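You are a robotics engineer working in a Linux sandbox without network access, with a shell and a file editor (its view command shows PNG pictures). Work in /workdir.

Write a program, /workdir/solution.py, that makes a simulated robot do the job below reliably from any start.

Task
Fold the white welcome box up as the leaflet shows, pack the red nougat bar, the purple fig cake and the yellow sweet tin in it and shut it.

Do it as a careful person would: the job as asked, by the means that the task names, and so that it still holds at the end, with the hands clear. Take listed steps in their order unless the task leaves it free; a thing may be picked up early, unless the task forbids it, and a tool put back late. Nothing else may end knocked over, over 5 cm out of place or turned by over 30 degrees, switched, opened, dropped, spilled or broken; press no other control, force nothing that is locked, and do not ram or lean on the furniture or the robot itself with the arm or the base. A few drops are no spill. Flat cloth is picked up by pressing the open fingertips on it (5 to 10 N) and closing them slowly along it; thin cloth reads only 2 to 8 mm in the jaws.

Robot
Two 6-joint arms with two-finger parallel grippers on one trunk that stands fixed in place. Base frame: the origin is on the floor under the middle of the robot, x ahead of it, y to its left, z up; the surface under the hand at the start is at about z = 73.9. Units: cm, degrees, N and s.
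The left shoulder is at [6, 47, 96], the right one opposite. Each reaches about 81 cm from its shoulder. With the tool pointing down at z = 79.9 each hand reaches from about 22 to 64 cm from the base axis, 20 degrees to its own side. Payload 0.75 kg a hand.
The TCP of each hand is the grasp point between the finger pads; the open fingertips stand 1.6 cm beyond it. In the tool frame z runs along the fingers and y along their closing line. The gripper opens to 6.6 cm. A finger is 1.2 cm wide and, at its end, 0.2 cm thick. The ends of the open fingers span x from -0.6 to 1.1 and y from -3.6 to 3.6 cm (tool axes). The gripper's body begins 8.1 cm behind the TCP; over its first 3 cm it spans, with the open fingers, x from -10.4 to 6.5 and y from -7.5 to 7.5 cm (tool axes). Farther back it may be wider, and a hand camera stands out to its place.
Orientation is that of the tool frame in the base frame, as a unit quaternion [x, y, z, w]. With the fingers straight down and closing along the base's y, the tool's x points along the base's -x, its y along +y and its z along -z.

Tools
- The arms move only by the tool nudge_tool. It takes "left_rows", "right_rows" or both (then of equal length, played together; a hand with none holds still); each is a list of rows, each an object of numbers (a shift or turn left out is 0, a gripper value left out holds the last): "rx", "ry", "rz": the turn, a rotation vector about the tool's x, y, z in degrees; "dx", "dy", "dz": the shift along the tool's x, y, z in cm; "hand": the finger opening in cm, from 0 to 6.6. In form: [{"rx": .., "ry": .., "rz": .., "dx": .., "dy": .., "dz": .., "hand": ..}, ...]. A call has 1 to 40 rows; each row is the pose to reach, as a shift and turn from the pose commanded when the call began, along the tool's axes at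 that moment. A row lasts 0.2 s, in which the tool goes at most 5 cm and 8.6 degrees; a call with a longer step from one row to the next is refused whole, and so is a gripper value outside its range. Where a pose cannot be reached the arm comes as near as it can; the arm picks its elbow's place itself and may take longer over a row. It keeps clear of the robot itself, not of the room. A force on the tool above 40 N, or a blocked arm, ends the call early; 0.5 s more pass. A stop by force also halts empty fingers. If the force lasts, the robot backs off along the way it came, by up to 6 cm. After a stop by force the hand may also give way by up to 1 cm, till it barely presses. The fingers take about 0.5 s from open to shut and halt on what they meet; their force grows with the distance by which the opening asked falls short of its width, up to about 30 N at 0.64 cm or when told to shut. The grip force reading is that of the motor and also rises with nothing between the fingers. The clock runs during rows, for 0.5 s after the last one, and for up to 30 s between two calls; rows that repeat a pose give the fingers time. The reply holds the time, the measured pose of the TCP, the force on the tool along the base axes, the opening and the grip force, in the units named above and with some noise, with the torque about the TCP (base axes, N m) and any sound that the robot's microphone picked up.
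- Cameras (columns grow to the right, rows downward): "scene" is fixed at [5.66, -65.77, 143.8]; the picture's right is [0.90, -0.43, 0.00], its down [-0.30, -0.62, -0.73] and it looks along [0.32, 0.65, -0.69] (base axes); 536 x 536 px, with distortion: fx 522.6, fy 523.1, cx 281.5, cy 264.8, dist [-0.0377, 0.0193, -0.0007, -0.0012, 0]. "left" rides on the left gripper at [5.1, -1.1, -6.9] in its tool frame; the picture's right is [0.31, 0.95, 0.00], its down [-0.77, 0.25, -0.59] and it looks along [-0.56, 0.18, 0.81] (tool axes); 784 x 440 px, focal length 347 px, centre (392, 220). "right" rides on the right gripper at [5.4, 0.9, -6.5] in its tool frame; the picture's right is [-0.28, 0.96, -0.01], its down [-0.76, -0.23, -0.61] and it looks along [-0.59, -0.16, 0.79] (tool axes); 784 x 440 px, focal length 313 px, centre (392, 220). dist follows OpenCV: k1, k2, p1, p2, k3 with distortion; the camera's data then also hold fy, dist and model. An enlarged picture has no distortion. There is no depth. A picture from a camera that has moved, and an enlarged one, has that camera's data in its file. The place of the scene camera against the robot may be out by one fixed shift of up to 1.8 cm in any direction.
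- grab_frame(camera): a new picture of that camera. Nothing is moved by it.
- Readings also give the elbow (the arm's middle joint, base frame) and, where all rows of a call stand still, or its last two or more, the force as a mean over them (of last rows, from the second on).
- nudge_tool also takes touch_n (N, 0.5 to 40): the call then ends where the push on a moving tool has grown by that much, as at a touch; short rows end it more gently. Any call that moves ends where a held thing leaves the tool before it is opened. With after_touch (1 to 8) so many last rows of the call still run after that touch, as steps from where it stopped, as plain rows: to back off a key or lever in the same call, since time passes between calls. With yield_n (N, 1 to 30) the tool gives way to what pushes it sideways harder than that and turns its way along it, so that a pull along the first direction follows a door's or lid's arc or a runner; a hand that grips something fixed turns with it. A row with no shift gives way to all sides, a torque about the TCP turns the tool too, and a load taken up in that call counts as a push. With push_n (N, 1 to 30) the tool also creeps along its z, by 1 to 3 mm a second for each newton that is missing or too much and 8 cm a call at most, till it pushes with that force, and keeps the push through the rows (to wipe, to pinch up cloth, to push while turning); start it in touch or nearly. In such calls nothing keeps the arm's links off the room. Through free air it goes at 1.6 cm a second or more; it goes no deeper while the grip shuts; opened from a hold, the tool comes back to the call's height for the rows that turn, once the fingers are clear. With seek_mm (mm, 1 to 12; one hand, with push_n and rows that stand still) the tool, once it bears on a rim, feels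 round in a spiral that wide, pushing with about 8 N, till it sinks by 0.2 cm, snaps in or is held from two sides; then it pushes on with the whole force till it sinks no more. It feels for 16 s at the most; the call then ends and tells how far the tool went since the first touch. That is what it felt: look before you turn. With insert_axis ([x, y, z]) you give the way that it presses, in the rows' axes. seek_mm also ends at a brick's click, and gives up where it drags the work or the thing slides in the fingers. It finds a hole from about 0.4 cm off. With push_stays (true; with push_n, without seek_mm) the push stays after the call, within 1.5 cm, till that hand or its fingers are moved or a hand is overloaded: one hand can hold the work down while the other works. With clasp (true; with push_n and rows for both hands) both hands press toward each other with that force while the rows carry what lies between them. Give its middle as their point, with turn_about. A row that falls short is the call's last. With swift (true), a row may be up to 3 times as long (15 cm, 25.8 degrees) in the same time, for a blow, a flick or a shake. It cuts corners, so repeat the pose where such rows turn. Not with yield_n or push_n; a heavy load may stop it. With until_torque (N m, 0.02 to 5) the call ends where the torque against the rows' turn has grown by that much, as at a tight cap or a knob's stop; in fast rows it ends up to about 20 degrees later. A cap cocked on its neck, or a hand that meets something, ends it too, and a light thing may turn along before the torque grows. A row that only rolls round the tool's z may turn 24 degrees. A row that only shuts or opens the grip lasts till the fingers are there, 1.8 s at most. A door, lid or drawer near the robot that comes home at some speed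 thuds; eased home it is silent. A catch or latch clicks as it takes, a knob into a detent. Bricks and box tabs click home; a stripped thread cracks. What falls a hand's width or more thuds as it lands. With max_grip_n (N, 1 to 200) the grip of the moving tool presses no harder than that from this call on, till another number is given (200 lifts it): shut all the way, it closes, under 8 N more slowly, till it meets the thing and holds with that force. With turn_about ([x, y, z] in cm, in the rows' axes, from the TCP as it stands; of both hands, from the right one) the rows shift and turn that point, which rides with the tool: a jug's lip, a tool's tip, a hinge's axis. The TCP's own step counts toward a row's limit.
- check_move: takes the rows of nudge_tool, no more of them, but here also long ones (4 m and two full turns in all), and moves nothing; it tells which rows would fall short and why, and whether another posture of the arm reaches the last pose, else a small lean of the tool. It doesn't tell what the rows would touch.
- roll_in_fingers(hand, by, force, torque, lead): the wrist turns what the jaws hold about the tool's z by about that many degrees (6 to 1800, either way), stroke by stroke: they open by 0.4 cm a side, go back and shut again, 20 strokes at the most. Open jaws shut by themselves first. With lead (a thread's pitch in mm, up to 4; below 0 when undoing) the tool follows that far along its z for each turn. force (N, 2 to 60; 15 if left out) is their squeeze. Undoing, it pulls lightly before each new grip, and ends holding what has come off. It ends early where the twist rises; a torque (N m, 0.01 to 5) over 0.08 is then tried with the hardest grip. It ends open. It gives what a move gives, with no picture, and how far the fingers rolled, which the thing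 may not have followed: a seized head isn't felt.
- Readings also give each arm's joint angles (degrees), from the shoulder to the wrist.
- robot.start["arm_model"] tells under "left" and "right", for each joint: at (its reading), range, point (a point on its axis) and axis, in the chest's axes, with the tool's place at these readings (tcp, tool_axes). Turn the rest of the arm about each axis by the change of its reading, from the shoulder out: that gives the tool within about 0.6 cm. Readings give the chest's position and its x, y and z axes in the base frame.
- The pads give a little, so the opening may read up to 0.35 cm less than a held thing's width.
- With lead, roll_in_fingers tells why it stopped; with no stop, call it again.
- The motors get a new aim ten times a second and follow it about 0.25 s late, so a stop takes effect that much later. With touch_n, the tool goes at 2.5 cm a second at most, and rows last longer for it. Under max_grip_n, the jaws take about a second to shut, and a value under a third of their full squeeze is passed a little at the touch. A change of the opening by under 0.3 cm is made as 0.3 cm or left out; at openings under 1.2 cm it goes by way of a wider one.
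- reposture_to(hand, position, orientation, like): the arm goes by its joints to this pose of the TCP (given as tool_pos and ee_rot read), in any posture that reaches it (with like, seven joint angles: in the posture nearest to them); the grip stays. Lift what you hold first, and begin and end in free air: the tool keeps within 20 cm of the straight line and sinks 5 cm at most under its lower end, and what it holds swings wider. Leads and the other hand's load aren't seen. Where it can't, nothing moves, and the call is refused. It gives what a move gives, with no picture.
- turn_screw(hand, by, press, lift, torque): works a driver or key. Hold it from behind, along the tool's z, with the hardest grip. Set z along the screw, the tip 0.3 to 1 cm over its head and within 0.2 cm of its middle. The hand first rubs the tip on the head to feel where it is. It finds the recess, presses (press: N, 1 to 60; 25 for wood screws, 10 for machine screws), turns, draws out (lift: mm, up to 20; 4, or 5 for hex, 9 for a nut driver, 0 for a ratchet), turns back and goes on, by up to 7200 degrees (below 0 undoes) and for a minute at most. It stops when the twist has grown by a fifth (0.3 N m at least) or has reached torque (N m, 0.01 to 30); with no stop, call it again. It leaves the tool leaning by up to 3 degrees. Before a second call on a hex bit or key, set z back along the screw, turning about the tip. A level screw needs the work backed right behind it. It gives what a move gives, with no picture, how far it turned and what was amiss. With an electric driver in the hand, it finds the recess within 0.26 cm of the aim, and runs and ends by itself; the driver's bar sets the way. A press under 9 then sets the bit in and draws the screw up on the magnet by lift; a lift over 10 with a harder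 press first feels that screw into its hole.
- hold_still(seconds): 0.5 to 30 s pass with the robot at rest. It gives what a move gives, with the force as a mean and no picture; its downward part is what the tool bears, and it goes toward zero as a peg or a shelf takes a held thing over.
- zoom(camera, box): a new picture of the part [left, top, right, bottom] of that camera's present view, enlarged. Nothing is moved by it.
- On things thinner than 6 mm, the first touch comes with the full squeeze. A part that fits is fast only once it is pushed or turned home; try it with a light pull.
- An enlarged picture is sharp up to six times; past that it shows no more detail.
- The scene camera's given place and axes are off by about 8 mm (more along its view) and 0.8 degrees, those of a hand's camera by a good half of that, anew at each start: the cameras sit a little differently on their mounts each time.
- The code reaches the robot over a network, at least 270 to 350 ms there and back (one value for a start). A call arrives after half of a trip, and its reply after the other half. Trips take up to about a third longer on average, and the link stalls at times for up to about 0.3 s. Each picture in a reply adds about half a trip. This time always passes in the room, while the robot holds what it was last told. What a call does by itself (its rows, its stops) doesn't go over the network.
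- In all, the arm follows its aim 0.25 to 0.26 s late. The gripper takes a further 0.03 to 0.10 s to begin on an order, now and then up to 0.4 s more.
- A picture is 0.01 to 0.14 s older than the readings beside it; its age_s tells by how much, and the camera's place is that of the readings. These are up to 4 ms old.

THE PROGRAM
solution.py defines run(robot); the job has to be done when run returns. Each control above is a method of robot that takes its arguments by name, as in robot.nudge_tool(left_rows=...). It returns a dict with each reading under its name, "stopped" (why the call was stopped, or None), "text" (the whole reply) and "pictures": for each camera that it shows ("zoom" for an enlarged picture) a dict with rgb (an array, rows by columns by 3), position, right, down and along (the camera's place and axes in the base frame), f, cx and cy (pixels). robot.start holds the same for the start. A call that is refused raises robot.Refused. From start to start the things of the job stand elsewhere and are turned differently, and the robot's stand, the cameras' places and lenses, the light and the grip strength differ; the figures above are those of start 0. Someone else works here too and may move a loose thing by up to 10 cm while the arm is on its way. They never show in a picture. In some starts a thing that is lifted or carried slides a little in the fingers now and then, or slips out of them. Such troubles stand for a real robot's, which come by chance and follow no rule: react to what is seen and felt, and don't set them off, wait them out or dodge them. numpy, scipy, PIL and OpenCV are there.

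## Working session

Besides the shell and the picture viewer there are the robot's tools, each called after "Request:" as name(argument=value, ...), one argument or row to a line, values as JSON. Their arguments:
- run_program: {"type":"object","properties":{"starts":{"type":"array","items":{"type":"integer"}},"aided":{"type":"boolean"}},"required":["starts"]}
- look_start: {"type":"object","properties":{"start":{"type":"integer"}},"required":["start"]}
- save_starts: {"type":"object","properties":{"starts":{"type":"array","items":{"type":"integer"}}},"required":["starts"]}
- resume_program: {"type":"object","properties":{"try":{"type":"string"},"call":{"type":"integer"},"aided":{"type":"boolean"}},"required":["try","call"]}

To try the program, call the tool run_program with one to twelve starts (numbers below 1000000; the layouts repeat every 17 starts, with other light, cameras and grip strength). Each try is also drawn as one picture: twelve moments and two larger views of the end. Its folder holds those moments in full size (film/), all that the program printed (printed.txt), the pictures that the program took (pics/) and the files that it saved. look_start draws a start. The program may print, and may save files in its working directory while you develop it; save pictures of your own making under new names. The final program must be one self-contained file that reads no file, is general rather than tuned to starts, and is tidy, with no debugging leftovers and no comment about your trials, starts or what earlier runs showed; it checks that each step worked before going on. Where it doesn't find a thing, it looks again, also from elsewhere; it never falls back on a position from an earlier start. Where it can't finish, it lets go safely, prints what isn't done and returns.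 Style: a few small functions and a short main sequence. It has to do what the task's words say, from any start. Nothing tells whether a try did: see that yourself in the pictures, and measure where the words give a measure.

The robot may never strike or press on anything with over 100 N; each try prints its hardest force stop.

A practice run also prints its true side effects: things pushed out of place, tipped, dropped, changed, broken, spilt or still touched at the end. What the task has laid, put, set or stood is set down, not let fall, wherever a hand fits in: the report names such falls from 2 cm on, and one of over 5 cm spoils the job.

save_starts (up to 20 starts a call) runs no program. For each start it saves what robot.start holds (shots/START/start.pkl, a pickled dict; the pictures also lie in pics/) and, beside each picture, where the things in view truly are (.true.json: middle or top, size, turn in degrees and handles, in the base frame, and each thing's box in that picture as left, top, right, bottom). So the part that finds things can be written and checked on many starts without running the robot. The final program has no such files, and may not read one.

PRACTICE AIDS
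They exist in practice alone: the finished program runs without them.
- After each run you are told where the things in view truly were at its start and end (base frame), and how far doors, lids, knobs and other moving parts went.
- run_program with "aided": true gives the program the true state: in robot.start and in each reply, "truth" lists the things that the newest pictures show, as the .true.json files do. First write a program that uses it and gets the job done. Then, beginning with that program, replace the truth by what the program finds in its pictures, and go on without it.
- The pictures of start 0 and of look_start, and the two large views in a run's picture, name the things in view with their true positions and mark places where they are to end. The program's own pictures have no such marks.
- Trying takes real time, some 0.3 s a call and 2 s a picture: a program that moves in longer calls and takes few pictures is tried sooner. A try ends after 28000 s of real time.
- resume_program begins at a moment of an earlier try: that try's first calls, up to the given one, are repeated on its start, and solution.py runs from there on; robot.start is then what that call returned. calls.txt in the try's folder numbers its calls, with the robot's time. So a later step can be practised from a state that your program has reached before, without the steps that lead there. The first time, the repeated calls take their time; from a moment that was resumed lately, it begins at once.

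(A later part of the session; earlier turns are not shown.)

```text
truly, at the start (base frame, cm): white welcome box middle [42.0, -25.7, 74.6], turned -174.0 degrees; red nougat bar middle [26.6, 16.9, 75.4], turned 84.0 degrees; white welcome box inside top [42.1, -25.8, 74.8], turned -174.0 degrees; purple fig cake middle [32.2, 1.7, 75.5], turned 56.0 degrees; yellow sweet tin middle [42.6, -1.0, 75.5], turned 115.0 degrees; white welcome box inner wall middle [40.3, -8.8, 74.6], turned to -0.0 degrees (shut 90.0, open 0.0); white welcome box back wall middle [43.2, -36.8, 74.6], turned to -0.0 degrees (shut 90.0, open 0.0); white welcome box wall top middle [40.6, -11.6, 74.6], turned to -0.0 degrees (shut 90.0, open 0.0); white welcome box left back ear middle [53.8, -35.7, 74.6], turned to 0.0 degrees (shut 90.0, open 0.0); white welcome box right back ear middle [32.5, -37.9, 74.6], turned to 0.0 degrees (shut 90.0, open 0.0); white welcome box lid middle [44.3, -47.5, 74.6], turned to 0.0 degrees (shut 90.0, open 0.0); white welcome box front wall middle [40.9, -14.5, 74.6], turned to -0.0 degrees (shut 90.0, open 0.0); white welcome box left side middle [52.7, -24.6, 74.6], turned to -0.0 degrees (shut 90.0, open 0.0); white welcome box right front ear middle [30.2, -15.6, 74.6], turned to -0.0 degrees (shut 90.0, open 0.0); tennis ball middle [50.9, 21.3, 78.2], turned 52.0 degrees; white welcome box left lid wing middle [54.0, -46.8, 74.6], turned to 0.0 degrees (shut 90.0, open 0.0)
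truly, at the end (base frame, cm): white welcome box wall top middle [35.5, 10.8, 79.7], turned to 88.7 degrees (shut 90.0, open 0.0); white welcome box front wall middle [35.5, 11.2, 77.2], turned to 89.4 degrees (shut 90.0, open 0.0); white welcome box inner wall middle [35.5, 10.4, 77.2], turned to 90.5 degrees (shut 90.0, open 0.0); white welcome box lid middle [35.8, 1.8, 79.4], turned to 94.6 degrees (shut 90.0, open 0.0); tennis ball middle [50.9, 21.3, 78.2], turned 52.0 degrees; white welcome box right side middle [27.6, 2.2, 77.2], turned to 89.6 degrees (shut 90.0, open 0.0); white welcome box right lid wing middle [28.3, 1.8, 77.4], turned to 95.5 degrees (shut 90.0, open 0.0); blue trinket dish middle [50.9, 21.3, 75.5], turned -128.0 degrees; white welcome box left lid wing middle [43.3, 2.3, 77.4], turned to 96.1 degrees (shut 90.0, open 0.0); white welcome box left side middle [43.9, 2.7, 77.2], turned to 89.6 degrees (shut 90.0, open 0.0); white welcome box back wall middle [36.1, -6.3, 77.2], turned to 87.7 degrees (shut 90.0, open 0.0); box leaflet middle [74.7, -25.1, 87.7], turned -94.0 degrees
truly, parts that move: white welcome box inner wall turns from 90 (shut) to 0 (open) degrees: -0 at the start, -0 to 100.5 on the way, 90.5 at the end; white welcome box back wall turns from 90 (shut) to 0 (open) degrees: -0 at the start, -7.9 to 90.5 on the way, 87.7 at the end; white welcome box wall top turns from 90 (shut) to 0 (open) degrees: -0 at the start, -0.2 to 97.1 on the way, 88.7 at the end; white welcome box left back ear turns from 90 (shut) to 0 (open) degrees: 0 at the start, -6.6 to 160.6 on the way, 89.5 at the end; white welcome box right back ear turns from 90 (shut) to 0 (open) degrees: 0 at the start, -10 to 156.8 on the way, 89.5 at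 the end; white welcome box lid turns from 90 (shut) to 0 (open) degrees: 0 at the start, -5.3 to 94.6 on the way, 94.6 at the end; white welcome box front wall turns from 90 (shut) to 0 (open) degrees: -0 at the start, -0.3 to 90.5 on the way, 89.4 at the end; white welcome box left side turns from 90 (shut) to 0 (open) degrees: -0 at the start, -0.1 to 136.7 on the way, 89.6 at the end
The box is folded, packed and shut.

start 657: the program ran to its end; ended at 1642 s after 609 calls; force stops 0; side effects: none; picture: runs/102_start657/film.png
truly, at the start (base frame, cm): white welcome box middle [31.9, -5.5, 74.8], turned -180.0 degrees; red nougat bar middle [23.4, 24.8, 75.6], turned -79.0 degrees; white welcome box inside top [31.9, -5.7, 75.0], turned -180.0 degrees; purple fig cake middle [32.1, 43.4, 75.7], turned -91.0 degrees; yellow sweet tin middle [33.0, 29.5, 75.7], turned 93.0 degrees; white welcome box front wall middle [31.9, 5.7, 74.8], turned to -0.0 degrees (shut 90.0, open 0.0); white welcome box right side middle [21.2, -5.5, 74.8], turned to -0.0 degrees (shut 90.0, open 0.0); white welcome box wall top middle [31.9, 8.6, 74.8], turned to -0.0 degrees (shut 90.0, open 0.0); white welcome box right front ear middle [21.2, 5.7, 74.8], turned to -0.0 degrees (shut 90.0, open 0.0); white welcome box inner wall middle [31.9, 11.4, 74.8], turned to -0.0 degrees (shut 90.0, open 0.0); white welcome box left side middle [42.6, -5.5, 74.8], turned to -0.0 degrees (shut 90.0, open 0.0); white welcome box left front ear middle [42.6, 5.7, 74.8], turned to -0.0 degrees (shut 90.0, open 0.0); white welcome box back wall middle [31.9, -16.8, 74.8], turned to -0.0 degrees (shut 90.0, open 0.0); white welcome box right back ear middle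 [21.2, -16.7, 74.8], turned to 0.0 degrees (shut 90.0, open 0.0); white welcome box left back ear middle [42.6, -16.7, 74.8], turned to 0.0 degrees (shut 90.0, open 0.0); tennis ball middle [55.2, 31.5, 78.4], turned 118.0 degrees
truly, at the end (base frame, cm): white welcome box middle [37.0, 1.8, 74.8], turned -177.0 degrees; white welcome box wall top middle [36.6, 10.2, 80.0], turned to 86.1 degrees (shut 90.0, open 0.0); white welcome box front wall middle [36.6, 10.5, 77.4], turned to 89.5 degrees (shut 90.0, open 0.0); white welcome box inner wall middle [36.6, 9.8, 77.5], turned to 93.1 degrees (shut 90.0, open 0.0); white welcome box lid middle [37.0, 1.1, 79.6], turned to 94.6 degrees (shut 90.0, open 0.0); white welcome box right side middle [28.9, 1.4, 77.4], turned to 89.7 degrees (shut 90.0, open 0.0); white welcome box right lid wing middle [29.5, 1.0, 77.6], turned to 95.1 degrees (shut 90.0, open 0.0); white welcome box left side middle [45.2, 2.2, 77.4], turned to 89.7 degrees (shut 90.0, open 0.0); tennis ball middle [55.2, 31.5, 78.4], turned 118.0 degrees; white welcome box back wall middle [37.4, -6.9, 77.4], turned to 87.7 degrees (shut 90.0, open 0.0); blue trinket dish middle [55.2, 31.5, 75.7], turned -62.0 degrees; box leaflet middle [68.8, -12.6, 88.0], turned -78.0 degrees
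truly, parts that move: white welcome box front wall turns from 90 (shut) to 0 (open) degrees: -0 at the start, -0 to 90.6 on the way, 89.5 at the end; white welcome box right side turns from 90 (shut) to 0 (open) degrees: -0 at the start, -0.1 to 142.1 on the way, 89.7 at the end; white welcome box wall top turns from 90 (shut) to 0 (open) degrees: -0 at the start, -0 to 90.3 on the way, 86.1 at the end; white welcome box right front ear turns from 90 (shut) to 0 (open) degrees: -0 at the start, -15.8 to 160.7 on the way, 89.6 at the end; white welcome box inner wall turns from 90 (shut) to 0 (open) degrees: -0 at the start, -0.1 to 99.9 on the way, 93.1 at the end; white welcome box left side turns from 90 (shut) to 0 (open) degrees: -0 at the start, -0.1 to 138.2 on the way, 89.7 at the end; white welcome box left front ear turns from 90 (shut) to 0 (open) degrees: -0 at the start, -7.1 to 157.6 on the way, 89.6 at the end; white welcome box back wall turns from 90 (shut) to 0 (open) degrees: -0 at the start, -9.1 to 90.5 on the way, 87.7 at the end
The box is folded, packed and shut.

start 658: the program ran to its end; ended at 1914 s after 705 calls; force stops 1, the hardest at 40 N; side effects: none; picture: runs/102_start658/film.png
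truly, at the start (base frame, cm): white welcome box middle [37.6, -17.7, 74.1], turned -161.0 degrees; red nougat bar middle [29.0, 7.2, 74.9], turned 150.0 degrees; white welcome box inside top [37.6, -17.9, 74.2], turned -161.0 degrees; purple fig cake middle [39.2, 16.2, 74.9], turned 117.0 degrees; yellow sweet tin middle [53.0, 2.8, 74.9], turned -72.0 degrees; white welcome box right front ear middle [23.8, -10.6, 74.1], turned to -0.0 degrees (shut 90.0, open 0.0); white welcome box right side middle [27.4, -21.2, 74.1], turned to -0.0 degrees (shut 90.0, open 0.0); white welcome box front wall middle [33.9, -7.1, 74.1], turned to -0.0 degrees (shut 90.0, open 0.0); white welcome box inner wall middle [32.0, -1.7, 74.1], turned to -0.0 degrees (shut 90.0, open 0.0); white welcome box wall top middle [33.0, -4.4, 74.1], turned to -0.0 degrees (shut 90.0, open 0.0); white welcome box left front ear middle [44.0, -3.6, 74.1], turned to -0.0 degrees (shut 90.0, open 0.0); white welcome box right back ear middle [31.1, -31.8, 74.1], turned to 0.0 degrees (shut 90.0, open 0.0); white welcome box left side middle [47.7, -14.2, 74.1], turned to -0.0 degrees (shut 90.0, open 0.0); white welcome box back wall middle [41.2, -28.3, 74.1], turned to -0.0 degrees (shut 90.0, open 0.0); tennis ball middle [55.2, 20.8, 77.6], turned 43.0 degrees; white welcome box left back ear middle [51.3, -24.8, 74.1], turned to 0.0 degrees (shut 90.0, open 0.0)
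truly, at the end (base frame, cm): white welcome box wall top middle [35.7, 10.0, 79.2], turned to 86.6 degrees (shut 90.0, open 0.0); white welcome box front wall middle [35.7, 10.3, 76.7], turned to 89.4 degrees (shut 90.0, open 0.0); white welcome box inner wall middle [35.7, 9.6, 76.7], turned to 92.6 degrees (shut 90.0, open 0.0); white welcome box lid middle [35.9, 0.9, 78.9], turned to 94.6 degrees (shut 90.0, open 0.0); white welcome box right side middle [27.7, 1.5, 76.7], turned to 89.8 degrees (shut 90.0, open 0.0); white welcome box right lid wing middle [28.5, 1.0, 76.9], turned to 99.4 degrees (shut 90.0, open 0.0); white welcome box left lid wing middle [43.4, 1.3, 76.9], turned to 95.1 degrees (shut 90.0, open 0.0); white welcome box left side middle [44.0, 1.8, 76.7], turned to 89.6 degrees (shut 90.0, open 0.0); tennis ball middle [55.2, 20.8, 77.6], turned 43.0 degrees; blue trinket dish middle [55.2, 20.8, 74.9], turned -137.0 degrees; white welcome box back wall middle [36.0, -7.1, 76.7], turned to 87.7 degrees (shut 90.0, open 0.0); box leaflet middle [69.2, -36.8, 87.2], turned -84.0 degrees
truly, parts that move: white welcome box right front ear turns from 90 (shut) to 0 (open) degrees: -0 at the start, -16 to 163.8 on the way, 89.6 at the end; white welcome box right side turns from 90 (shut) to 0 (open) degrees: -0 at the start, -0 to 142.2 on the way, 89.8 at the end; white welcome box front wall turns from 90 (shut) to 0 (open) degrees: -0 at the start, -0 to 90.6 on the way, 89.4 at the end; white welcome box inner wall turns from 90 (shut) to 0 (open) degrees: -0 at the start, -0 to 101.9 on the way, 92.6 at the end; white welcome box wall top turns from 90 (shut) to 0 (open) degrees: -0 at the start, -0.1 to 97.9 on the way, 86.6 at the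 end; white welcome box left front ear turns from 90 (shut) to 0 (open) degrees: -0 at the start, -7.7 to 157.4 on the way, 89.6 at the end; white welcome box right back ear turns from 90 (shut) to 0 (open) degrees: 0 at the start, -17 to 160 on the way, 89.5 at the end; white welcome box left side turns from 90 (shut) to 0 (open) degrees: -0 at the start, -0.1 to 138.6 on the way, 89.6 at the end
The box is folded, packed and shut.

start 659: the program ran to its end; ended at 1770 s after 676 calls; force stops 0; side effects: none; picture: runs/102_start659/film.png
truly, at the start (base frame, cm): white welcome box middle [35.5, -1.2, 73.5], turned 162.0 degrees; red nougat bar middle [27.0, 32.7, 74.3], turned -117.0 degrees; white welcome box inside top [35.5, -1.4, 73.7], turned 162.0 degrees; purple fig cake middle [40.6, 32.0, 74.4], turned 62.0 degrees; yellow sweet tin middle [41.3, 21.5, 74.4], turned -151.0 degrees; white welcome box front wall middle [39.0, 9.4, 73.5], turned to -0.0 degrees (shut 90.0, open 0.0); white welcome box right side middle [25.3, 2.0, 73.5], turned to -0.0 degrees (shut 90.0, open 0.0); white welcome box left side middle [45.7, -4.5, 73.5], turned to -0.0 degrees (shut 90.0, open 0.0); white welcome box wall top middle [39.9, 12.2, 73.5], turned to -0.0 degrees (shut 90.0, open 0.0); white welcome box back wall middle [32.1, -11.9, 73.5], turned to -0.0 degrees (shut 90.0, open 0.0); white welcome box right front ear middle [28.8, 12.7, 73.5], turned to -0.0 degrees (shut 90.0, open 0.0); white welcome box left front ear middle [49.2, 6.2, 73.5], turned to -0.0 degrees (shut 90.0, open 0.0); white welcome box inner wall middle [40.7, 14.9, 73.5], turned to -0.0 degrees (shut 90.0, open 0.0); white welcome box right back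 ear middle [21.9, -8.6, 73.5], turned to 0.0 degrees (shut 90.0, open 0.0); white welcome box left back ear middle [42.3, -15.2, 73.5], turned to 0.0 degrees (shut 90.0, open 0.0); tennis ball middle [60.7, 6.3, 77.1], turned 91.0 degrees
truly, at the end (base frame, cm): white welcome box wall top middle [36.3, 10.8, 78.7], turned to 87.4 degrees (shut 90.0, open 0.0); white welcome box front wall middle [36.3, 11.1, 76.1], turned to 89.4 degrees (shut 90.0, open 0.0); white welcome box inner wall middle [36.3, 10.4, 76.2], turned to 91.8 degrees (shut 90.0, open 0.0); white welcome box lid flap middle [36.3, 10.0, 75.9], turned to 85.1 degrees (shut 90.0, open 0.0); white welcome box lid middle [36.6, 1.8, 78.3], turned to 94.6 degrees (shut 90.0, open 0.0); white welcome box right side middle [28.5, 2.2, 76.1], turned to 90.0 degrees (shut 90.0, open 0.0); white welcome box right lid wing middle [29.1, 1.7, 76.3], turned to 95.1 degrees (shut 90.0, open 0.0); box leaflet middle [59.2, -24.4, 86.7], turned -91.0 degrees; white welcome box left lid wing middle [44.1, 2.3, 76.3], turned to 95.8 degrees (shut 90.0, open 0.0); white welcome box left side middle [44.8, 2.8, 76.1], turned to 89.6 degrees (shut 90.0, open 0.0); white welcome box back wall middle [36.9, -6.3, 76.1], turned to 87.7 degrees (shut 90.0, open 0.0); tennis ball middle [60.7, 6.3, 77.1], turned 91.0 degrees; blue trinket dish middle [60.7, 6.3, 74.4], turned -89.0 degrees
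truly, parts that move: white welcome box front wall turns from 90 (shut) to 0 (open) degrees: -0 at the start, -0.1 to 90.6 on the way, 89.4 at the end; white welcome box right side turns from 90 (shut) to 0 (open) degrees: -0 at the start, -0 to 140.9 on the way, 90 at the end; white welcome box left side turns from 90 (shut) to 0 (open) degrees: -0 at the start, -0.1 to 136.1 on the way, 89.6 at the end; white welcome box wall top turns from 90 (shut) to 0 (open) degrees: -0 at the start, -0.1 to 96.5 on the way, 87.4 at the end; white welcome box back wall turns from 90 (shut) to 0 (open) degrees: -0 at the start, -8.5 to 90.5 on the way, 87.7 at the end; white welcome box right front ear turns from 90 (shut) to 0 (open) degrees: -0 at the start, -13.3 to 160.2 on the way, 89.6 at the end; white welcome box left front ear turns from 90 (shut) to 0 (open) degrees: -0 at the start, -2.9 to 161.4 on the way, 89.6 at the end; white welcome box inner wall turns from 90 (shut) to 0 (open) degrees: -0 at the start, -0 to 99.9 on the way, 91.8 at the end
The box is folded, packed and shut.

start 660: the program ran to its end; ended at 1777 s after 677 calls; force stops 0; side effects: none; picture: runs/102_start660/film.png
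truly, at the start (base frame, cm): white welcome box middle [41.1, -13.3, 73.8], turned 177.0 degrees; red nougat bar middle [31.3, 13.0, 74.6], turned -54.0 degrees; white welcome box inside top [41.1, -13.5, 73.9], turned 177.0 degrees; purple fig cake middle [41.3, 27.5, 74.6], turned -84.0 degrees; yellow sweet tin middle [38.0, 14.3, 74.6], turned -48.0 degrees; white welcome box right front ear middle [31.0, -1.6, 73.8], turned to -0.0 degrees (shut 90.0, open 0.0); white welcome box right side middle [30.4, -12.8, 73.8], turned to -0.0 degrees (shut 90.0, open 0.0); white welcome box front wall middle [41.7, -2.1, 73.8], turned to -0.0 degrees (shut 90.0, open 0.0); white welcome box wall top middle [41.9, 0.8, 73.8], turned to -0.0 degrees (shut 90.0, open 0.0); white welcome box inner wall middle [42.0, 3.6, 73.8], turned to -0.0 degrees (shut 90.0, open 0.0); tennis ball middle [58.7, 14.5, 77.3], turned 79.0 degrees; white welcome box right back ear middle [29.9, -23.9, 73.8], turned to 0.0 degrees (shut 90.0, open 0.0); blue trinket dish middle [58.7, 14.5, 74.6], turned -101.0 degrees; white welcome box back wall middle [40.6, -24.5, 73.8], turned to -0.0 degrees (shut 90.0, open 0.0); white welcome box left front ear middle [52.4, -2.6, 73.8], turned to -0.0 degrees (shut 90.0, open 0.0); white welcome box left side middle [51.8, -13.9, 73.8], turned to -0.0 degrees (shut 90.0, open 0.0)
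truly, at the end (base frame, cm): white welcome box wall top middle [35.8, 10.9, 78.9], turned to 88.6 degrees (shut 90.0, open 0.0); white welcome box front wall middle [35.8, 11.2, 76.3], turned to 89.4 degrees (shut 90.0, open 0.0); white welcome box inner wall middle [35.8, 10.5, 76.4], turned to 90.6 degrees (shut 90.0, open 0.0); white welcome box lid middle [36.2, 1.8, 78.5], turned to 94.6 degrees (shut 90.0, open 0.0); white welcome box right side middle [28.0, 2.1, 76.3], turned to 89.6 degrees (shut 90.0, open 0.0); white welcome box right lid wing middle [28.7, 1.7, 76.6], turned to 95.5 degrees (shut 90.0, open 0.0); white welcome box left lid wing middle [43.7, 2.4, 76.6], turned to 96.8 degrees (shut 90.0, open 0.0); white welcome box left side middle [44.4, 2.9, 76.3], turned to 89.6 degrees (shut 90.0, open 0.0); tennis ball middle [58.7, 14.5, 77.3], turned 79.0 degrees; white welcome box back wall middle [36.6, -6.2, 76.3], turned to 87.7 degrees (shut 90.0, open 0.0); blue trinket dish middle [58.7, 14.5, 74.6], turned -101.0 degrees
truly, parts that move: white welcome box right front ear turns from 90 (shut) to 0 (open) degrees: -0 at the start, -16.3 to 169.4 on the way, 89.6 at the end; white welcome box right side turns from 90 (shut) to 0 (open) degrees: -0 at the start, -0.4 to 142.3 on the way, 89.6 at the end; white welcome box front wall turns from 90 (shut) to 0 (open) degrees: -0 at the start, -0 to 90.6 on the way, 89.4 at the end; white welcome box wall top turns from 90 (shut) to 0 (open) degrees: -0 at the start, -0 to 96.1 on the way, 88.6 at the end; white welcome box inner wall turns from 90 (shut) to 0 (open) degrees: -0 at the start, -0 to 100 on the way, 90.6 at the end; white welcome box right back ear turns from 90 (shut) to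 0 (open) degrees: 0 at the start, -18.3 to 158.7 on the way, 89.5 at the end; white welcome box back wall turns from 90 (shut) to 0 (open) degrees: -0 at the start, -10 to 90.5 on the way, 87.7 at the end; white welcome box left front ear turns from 90 (shut) to 0 (open) degrees: -0 at the start, -1.2 to 161.3 on the way, 89.6 at the end
The box is folded, packed and shut.

start 661: the program ran to its end; ended at 1918 s after 714 calls; force stops 1, the hardest at 40 N; side effects: none; picture: runs/102_start661/film.png
truly, at the start (base frame, cm): white welcome box middle [37.6, -12.7, 73.2], turned 165.0 degrees; red nougat bar middle [30.0, 9.6, 74.0], turned -117.0 degrees; white welcome box inside top [37.5, -12.8, 73.3], turned 165.0 degrees; purple fig cake middle [37.6, 25.2, 74.0], turned 17.0 degrees; yellow sweet tin middle [42.6, 13.4, 74.0], turned -154.0 degrees; white welcome box back wall middle [34.7, -23.5, 73.2], turned to 0.0 degrees (shut 90.0, open 0.0); white welcome box left side middle [47.9, -15.4, 73.2], turned to -0.0 degrees (shut 90.0, open 0.0); white welcome box left back ear middle [45.0, -26.2, 73.2], turned to 0.0 degrees (shut 90.0, open 0.0); white welcome box right side middle [27.2, -9.9, 73.2], turned to -0.0 degrees (shut 90.0, open 0.0); white welcome box inner wall middle [41.9, 3.7, 73.2], turned to 0.0 degrees (shut 90.0, open 0.0); white welcome box front wall middle [40.5, -1.8, 73.2], turned to -0.0 degrees (shut 90.0, open 0.0); white welcome box wall top middle [41.2, 1.0, 73.2], turned to -0.0 degrees (shut 90.0, open 0.0); tennis ball middle [57.1, 21.0, 76.7], turned 131.0 degrees; white welcome box left front ear middle [50.8, -4.5, 73.2], turned to -0.0 degrees (shut 90.0, open 0.0); white welcome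 box right front ear middle [30.1, 1.0, 73.2], turned to -0.0 degrees (shut 90.0, open 0.0); white welcome box lid middle [31.9, -33.8, 73.2], turned to 0.0 degrees (shut 90.0, open 0.0)
truly, at the end (base frame, cm): white welcome box wall top middle [35.9, 10.1, 78.3], turned to 86.5 degrees (shut 90.0, open 0.0); white welcome box front wall middle [35.9, 10.4, 75.7], turned to 89.4 degrees (shut 90.0, open 0.0); white welcome box inner wall middle [35.9, 9.7, 75.8], turned to 92.7 degrees (shut 90.0, open 0.0); white welcome box lid middle [36.1, 1.1, 77.9], turned to 94.6 degrees (shut 90.0, open 0.0); white welcome box right side middle [28.0, 1.6, 75.7], turned to 89.7 degrees (shut 90.0, open 0.0); white welcome box right lid wing middle [28.6, 1.1, 76.0], turned to 93.7 degrees (shut 90.0, open 0.0); white welcome box left lid wing middle [43.7, 1.5, 76.0], turned to 95.0 degrees (shut 90.0, open 0.0); white welcome box left side middle [44.3, 2.0, 75.7], turned to 89.7 degrees (shut 90.0, open 0.0); tennis ball middle [57.1, 21.0, 76.7], turned 131.0 degrees; blue trinket dish middle [57.1, 21.0, 74.0], turned -49.0 degrees; white welcome box back wall middle [36.3, -7.0, 75.7], turned to 87.7 degrees (shut 90.0, open 0.0); box leaflet middle [67.3, -30.9, 86.3], turned -105.0 degrees
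truly, parts that move: white welcome box back wall turns from 90 (shut) to 0 (open) degrees: 0 at the start, -9.5 to 90.5 on the way, 87.7 at the end; white welcome box left side turns from 90 (shut) to 0 (open) degrees: -0 at the start, -0.1 to 142 on the way, 89.7 at the end; white welcome box left back ear turns from 90 (shut) to 0 (open) degrees: 0 at the start, -17.7 to 162.2 on the way, 89.5 at the end; white welcome box right side turns from 90 (shut) to 0 (open) degrees: -0 at the start, -0.2 to 142.4 on the way, 89.7 at the end; white welcome box inner wall turns from 90 (shut) to 0 (open) degrees: 0 at the start, 0 to 99.9 on the way, 92.7 at the end; white welcome box front wall turns from 90 (shut) to 0 (open) degrees: -0 at the start, -0.2 to 90.6 on the way, 89.4 at the end; white welcome box wall top turns from 90 (shut) to 0 (open) degrees: -0 at the start, -0.1 to 97.3 on the way, 86.5 at the end; white welcome box left front ear turns from 90 (shut) to 0 (open) degrees: -0 at the start, -15.3 to 160.1 on the way, 89.6 at the end
The box is folded, packed and shut.
```

```bash
cd /workdir; cat > my/ends.py <<'E'
"""ends.py PREFIX: overhead picture before shutting and the last picture of each try"""
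import sys,glob
from PIL import Image,ImageDraw
D=sorted(glob.glob(f'runs/{sys.argv[1]}_start*')); w,h=320,180; W=Image.new('RGB',(w*6,h*((len(D)+2)//3)))
for j,d in enumerate(D):
    fs=sorted(glob.glob(d+'/pics/*.png')); k=max(i for i in range(len(fs)-1) if 'left' in fs[i] and 'left' in fs[i+1])
    for c,f in enumerate((fs[k],fs[-2])):
        i=Image.open(f).convert('RGB').resize((w,h),Image.LANCZOS); ImageDraw.Draw(i).text((3,3),d[-3:],fill=(255,0,0),font_size=16); W.paste(i,(w*(2*(j%3)+c),h*(j//3)))
W.save('my/m.png')
E
python3 my/ends.py 102
```

```text
(no output)
```

View /workdir/my/m.png

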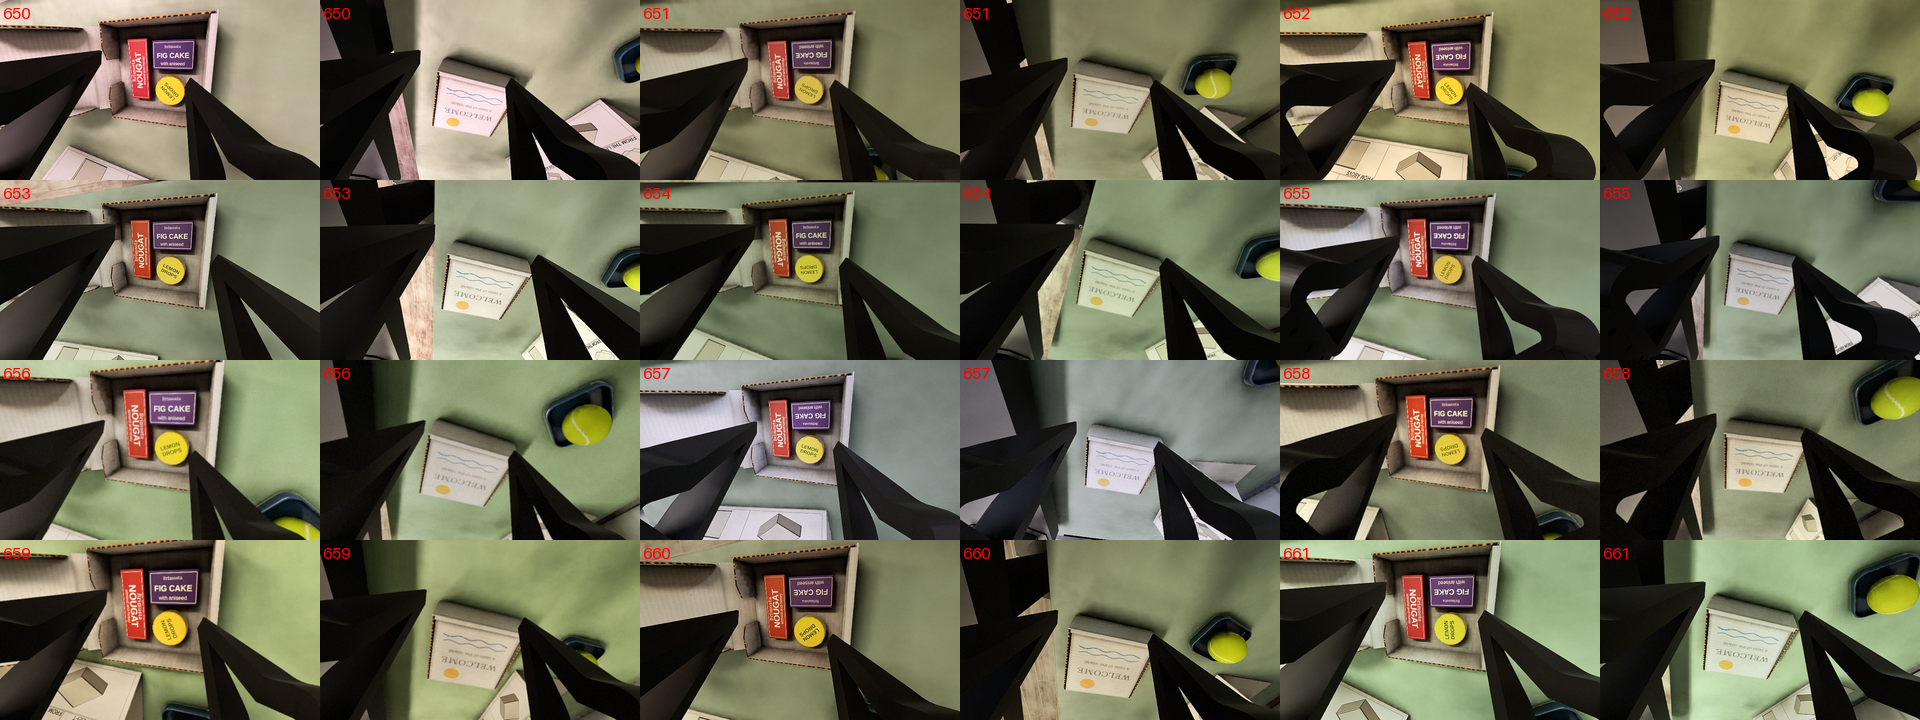

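Request:
run_program(
  starts=[662,663,664,665,666,7014,23456,51234,90017,314159,555555,867530],
)

```text
start 662: the program ran to its end; ended at 1935 s after 717 calls; force stops 0; side effects: none; picture: runs/103_start662/film.png
truly, at the start (base frame, cm): white welcome box middle [31.9, -10.8, 74.0], turned -179.0 degrees; red nougat bar middle [56.6, 4.9, 74.8], turned 102.0 degrees; white welcome box inside top [31.9, -11.0, 74.1], turned -179.0 degrees; purple fig cake middle [45.5, 15.8, 74.8], turned 77.0 degrees; yellow sweet tin middle [33.0, 29.1, 74.8], turned -43.0 degrees; white welcome box right side middle [21.2, -11.0, 74.0], turned to -0.0 degrees (shut 90.0, open 0.0); white welcome box front wall middle [31.8, 0.4, 74.0], turned to -0.0 degrees (shut 90.0, open 0.0); white welcome box inner wall middle [31.7, 6.1, 74.0], turned to -0.0 degrees (shut 90.0, open 0.0); white welcome box right front ear middle [21.1, 0.3, 74.0], turned to -0.0 degrees (shut 90.0, open 0.0); white welcome box wall top middle [31.7, 3.3, 74.0], turned to -0.0 degrees (shut 90.0, open 0.0); white welcome box back wall middle [32.1, -22.1, 74.0], turned to -0.0 degrees (shut 90.0, open 0.0); white welcome box left side middle [42.6, -10.7, 74.0], turned to -0.0 degrees (shut 90.0, open 0.0); white welcome box right back ear middle [21.4, -22.2, 74.0], turned to 0.0 degrees (shut 90.0, open 0.0); white welcome box left front ear middle [42.5, 0.5, 74.0], turned to -0.0 degrees (shut 90.0, open 0.0); white welcome box left back ear middle [42.8, -21.9, 74.0], turned to 0.0 degrees (shut 90.0, open 0.0); white welcome box lid middle [32.2, -32.8, 74.0], turned to 0.0 degrees (shut 90.0, open 0.0)
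truly, at the end (base frame, cm): white welcome box middle [36.2, 1.6, 74.0], turned -177.0 degrees; white welcome box wall top middle [35.8, 9.9, 79.1], turned to 86.6 degrees (shut 90.0, open 0.0); white welcome box front wall middle [35.8, 10.3, 76.6], turned to 89.5 degrees (shut 90.0, open 0.0); white welcome box inner wall middle [35.8, 9.6, 76.6], turned to 92.5 degrees (shut 90.0, open 0.0); white welcome box lid middle [36.2, 0.9, 78.8], turned to 94.6 degrees (shut 90.0, open 0.0); white welcome box right side middle [28.1, 1.2, 76.6], turned to 90.7 degrees (shut 90.0, open 0.0); white welcome box right lid wing middle [28.7, 0.8, 76.8], turned to 95.4 degrees (shut 90.0, open 0.0); white welcome box left lid wing middle [43.7, 1.5, 76.8], turned to 95.6 degrees (shut 90.0, open 0.0); white welcome box left side middle [44.4, 2.0, 76.6], turned to 89.7 degrees (shut 90.0, open 0.0); white welcome box back wall middle [36.6, -7.2, 76.6], turned to 87.7 degrees (shut 90.0, open 0.0); box leaflet middle [67.9, -23.4, 87.1], turned -92.0 degrees; tennis ball middle [66.1, 17.3, 77.5], turned 153.0 degrees; blue trinket dish middle [66.1, 17.3, 74.8], turned -27.0 degrees
truly, parts that move: white welcome box right side turns from 90 (shut) to 0 (open) degrees: -0 at the start, -0 to 125.6 on the way, 90.7 at the end; white welcome box front wall turns from 90 (shut) to 0 (open) degrees: -0 at the start, -0 to 90.8 on the way, 89.5 at the end; white welcome box inner wall turns from 90 (shut) to 0 (open) degrees: -0 at the start, -0 to 100.1 on the way, 92.5 at the end; white welcome box right front ear turns from 90 (shut) to 0 (open) degrees: -0 at the start, -2.2 to 162.9 on the way, 89.6 at the end; white welcome box wall top turns from 90 (shut) to 0 (open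) degrees: -0 at the start, -0 to 97.5 on the way, 86.6 at the end; white welcome box back wall turns from 90 (shut) to 0 (open) degrees: -0 at the start, -10.7 to 90.5 on the way, 87.7 at the end; white welcome box left side turns from 90 (shut) to 0 (open) degrees: -0 at the start, -0.1 to 137.1 on the way, 89.7 at the end; white welcome box right back ear turns from 90 (shut) to 0 (open) degrees: 0 at the start, 0 to 159.8 on the way, 89.5 at the end
The box is folded, packed and shut.

start 663: the program ran to its end; ended at 1876 s after 720 calls; force stops 0; side effects: none; picture: runs/103_start663/film.png
truly, at the start (base frame, cm): white welcome box middle [29.3, -5.9, 74.9], turned 151.0 degrees; red nougat bar middle [33.3, 34.6, 75.7], turned -46.0 degrees; white welcome box inside top [29.2, -6.1, 75.0], turned 151.0 degrees; purple fig cake middle [49.8, 8.0, 75.7], turned -93.0 degrees; yellow sweet tin middle [39.7, 20.4, 75.7], turned 60.0 degrees; tennis ball middle [57.2, 23.2, 78.4], turned 145.0 degrees; white welcome box right side middle [19.9, -0.8, 74.9], turned to -0.0 degrees (shut 90.0, open 0.0); blue trinket dish middle [57.2, 23.2, 75.7], turned -35.0 degrees; white welcome box front wall middle [34.7, 3.9, 74.9], turned to -0.0 degrees (shut 90.0, open 0.0); white welcome box wall top middle [36.1, 6.5, 74.9], turned to -0.0 degrees (shut 90.0, open 0.0); white welcome box right front ear middle [25.3, 9.1, 74.9], turned to -0.0 degrees (shut 90.0, open 0.0); white welcome box left side middle [38.7, -11.1, 74.9], turned to -0.0 degrees (shut 90.0, open 0.0); white welcome box back wall middle [23.9, -15.8, 74.9], turned to -0.0 degrees (shut 90.0, open 0.0); white welcome box inner wall middle [37.5, 9.0, 74.9],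 turned to -0.0 degrees (shut 90.0, open 0.0); white welcome box left front ear middle [44.1, -1.2, 74.9], turned to -0.0 degrees (shut 90.0, open 0.0); white welcome box left back ear middle [33.3, -20.9, 74.9], turned to 0.0 degrees (shut 90.0, open 0.0)
truly, at the end (base frame, cm): white welcome box wall top middle [36.4, 10.5, 80.0], turned to 85.6 degrees (shut 90.0, open 0.0); white welcome box front wall middle [36.4, 10.8, 77.4], turned to 89.5 degrees (shut 90.0, open 0.0); white welcome box inner wall middle [36.5, 10.1, 77.5], turned to 93.6 degrees (shut 90.0, open 0.0); white welcome box lid middle [36.7, 1.4, 79.6], turned to 94.6 degrees (shut 90.0, open 0.0); white welcome box right side middle [28.6, 1.8, 77.4], turned to 89.6 degrees (shut 90.0, open 0.0); white welcome box right lid wing middle [29.4, 1.4, 77.7], turned to 99.4 degrees (shut 90.0, open 0.0); white welcome box left lid wing middle [44.2, 1.9, 77.6], turned to 96.1 degrees (shut 90.0, open 0.0); white welcome box left side middle [44.9, 2.4, 77.4], turned to 89.7 degrees (shut 90.0, open 0.0); tennis ball middle [57.2, 23.2, 78.4], turned 145.0 degrees; box leaflet middle [64.1, -22.1, 88.0], turned -98.0 degrees; blue trinket dish middle [57.2, 23.2, 75.7], turned -35.0 degrees; white welcome box back wall middle [37.0, -6.7, 77.4], turned to 87.7 degrees (shut 90.0, open 0.0)
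truly, parts that move: white welcome box right side turns from 90 (shut) to 0 (open) degrees: -0 at the start, -0 to 134.9 on the way, 89.6 at the end; white welcome box front wall turns from 90 (shut) to 0 (open) degrees: -0 at the start, -0.2 to 90.6 on the way, 89.5 at the end; white welcome box wall top turns from 90 (shut) to 0 (open) degrees: -0 at the start, -0 to 96.8 on the way, 85.6 at the end; white welcome box right front ear turns from 90 (shut) to 0 (open) degrees: -0 at the start, -1.3 to 158.7 on the way, 89.6 at the end; white welcome box left side turns from 90 (shut) to 0 (open) degrees: -0 at the start, -0.1 to 136.6 on the way, 89.7 at the end; white welcome box back wall turns from 90 (shut) to 0 (open) degrees: -0 at the start, -9.4 to 90.5 on the way, 87.7 at the end; white welcome box inner wall turns from 90 (shut) to 0 (open) degrees: -0 at the start, -0 to 100 on the way, 93.6 at the end; white welcome box left front ear turns from 90 (shut) to 0 (open) degrees: -0 at the start, -3.6 to 154.9 on the way, 89.6 at the end
The box is folded, packed and shut.

start 664: the program ran to its end; ended at 1822 s after 693 calls; force stops 1, the hardest at 40 N; side effects: none; picture: runs/103_start664/film.png
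truly, at the start (base frame, cm): white welcome box middle [40.7, -24.0, 74.4], turned 162.0 degrees; red nougat bar middle [38.0, 25.9, 75.2], turned -131.0 degrees; white welcome box inside top [40.7, -24.1, 74.5], turned 162.0 degrees; purple fig cake middle [44.0, 9.7, 75.2], turned 175.0 degrees; yellow sweet tin middle [32.3, 7.5, 75.2], turned 10.0 degrees; white welcome box back wall middle [37.3, -34.7, 74.4], turned to -0.0 degrees (shut 90.0, open 0.0); white welcome box left side middle [50.9, -27.2, 74.4], turned to -0.0 degrees (shut 90.0, open 0.0); white welcome box right side middle [30.5, -20.8, 74.4], turned to -0.0 degrees (shut 90.0, open 0.0); white welcome box front wall middle [44.1, -13.3, 74.4], turned to -0.0 degrees (shut 90.0, open 0.0); white welcome box left back ear middle [47.5, -37.9, 74.4], turned to 0.0 degrees (shut 90.0, open 0.0); white welcome box right back ear middle [27.1, -31.4, 74.4], turned to 0.0 degrees (shut 90.0, open 0.0); white welcome box wall top middle [45.0, -10.5, 74.4], turned to -0.0 degrees (shut 90.0, open 0.0); white welcome box left front ear middle [54.3, -16.5, 74.4], turned to -0.0 degrees (shut 90.0, open 0.0); white welcome box right front ear middle [33.9, -10.0, 74.4], turned to -0.0 degrees (shut 90.0, open 0.0); white welcome box inner wall middle [45.8, -7.8, 74.4], turned to -0.0 degrees (shut 90.0, open 0.0); white welcome box lid middle [34.1, -44.9, 74.4], turned to 0.0 degrees (shut 90.0, open 0.0)
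truly, at the end (base frame, cm): white welcome box wall top middle [36.4, 9.8, 79.5], turned to 87.2 degrees (shut 90.0, open 0.0); white welcome box front wall middle [36.4, 10.1, 76.9], turned to 89.4 degrees (shut 90.0, open 0.0); white welcome box inner wall middle [36.5, 9.4, 77.0], turned to 92.0 degrees (shut 90.0, open 0.0); white welcome box lid flap middle [36.5, 9.0, 76.8], turned to 85.4 degrees (shut 90.0, open 0.0); white welcome box lid middle [36.6, 0.7, 79.2], turned to 94.3 degrees (shut 90.0, open 0.0); white welcome box right side middle [28.5, 1.3, 76.9], turned to 90.4 degrees (shut 90.0, open 0.0); white welcome box right lid wing middle [29.1, 0.9, 77.2], turned to 95.9 degrees (shut 90.0, open 0.0); white welcome box left side middle [44.8, 1.6, 76.9], turned to 89.6 degrees (shut 90.0, open 0.0); white welcome box back wall middle [36.8, -7.3, 76.9], turned to 87.7 degrees (shut 90.0, open 0.0); tennis ball middle [60.6, 10.1, 77.9], turned 108.0 degrees; blue trinket dish middle [60.6, 10.1, 75.2], turned -72.0 degrees; box leaflet middle [73.9, -24.2, 87.5], turned -84.0 degrees
truly, parts that move: white welcome box back wall turns from 90 (shut) to 0 (open) degrees: -0 at the start, -7.8 to 90.5 on the way, 87.7 at the end; white welcome box left side turns from 90 (shut) to 0 (open) degrees: -0 at the start, -0.2 to 138.7 on the way, 89.6 at the end; white welcome box right side turns from 90 (shut) to 0 (open) degrees: -0 at the start, -0.1 to 141.6 on the way, 90.4 at the end; white welcome box front wall turns from 90 (shut) to 0 (open) degrees: -0 at the start, -0 to 90.5 on the way, 89.4 at the end; white welcome box left back ear turns from 90 (shut) to 0 (open) degrees: 0 at the start, -8.8 to 166.1 on the way, 89.5 at the end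; white welcome box right back ear turns from 90 (shut) to 0 (open) degrees: 0 at the start, -15.8 to 159.1 on the way, 89.5 at the end; white welcome box wall top turns from 90 (shut) to 0 (open) degrees: -0 at the start, -0.1 to 97.2 on the way, 87.2 at the end; white welcome box left front ear turns from 90 (shut) to 0 (open) degrees: -0 at the start, -8.1 to 162.2 on the way, 89.6 at the end
The box is folded, packed and shut.

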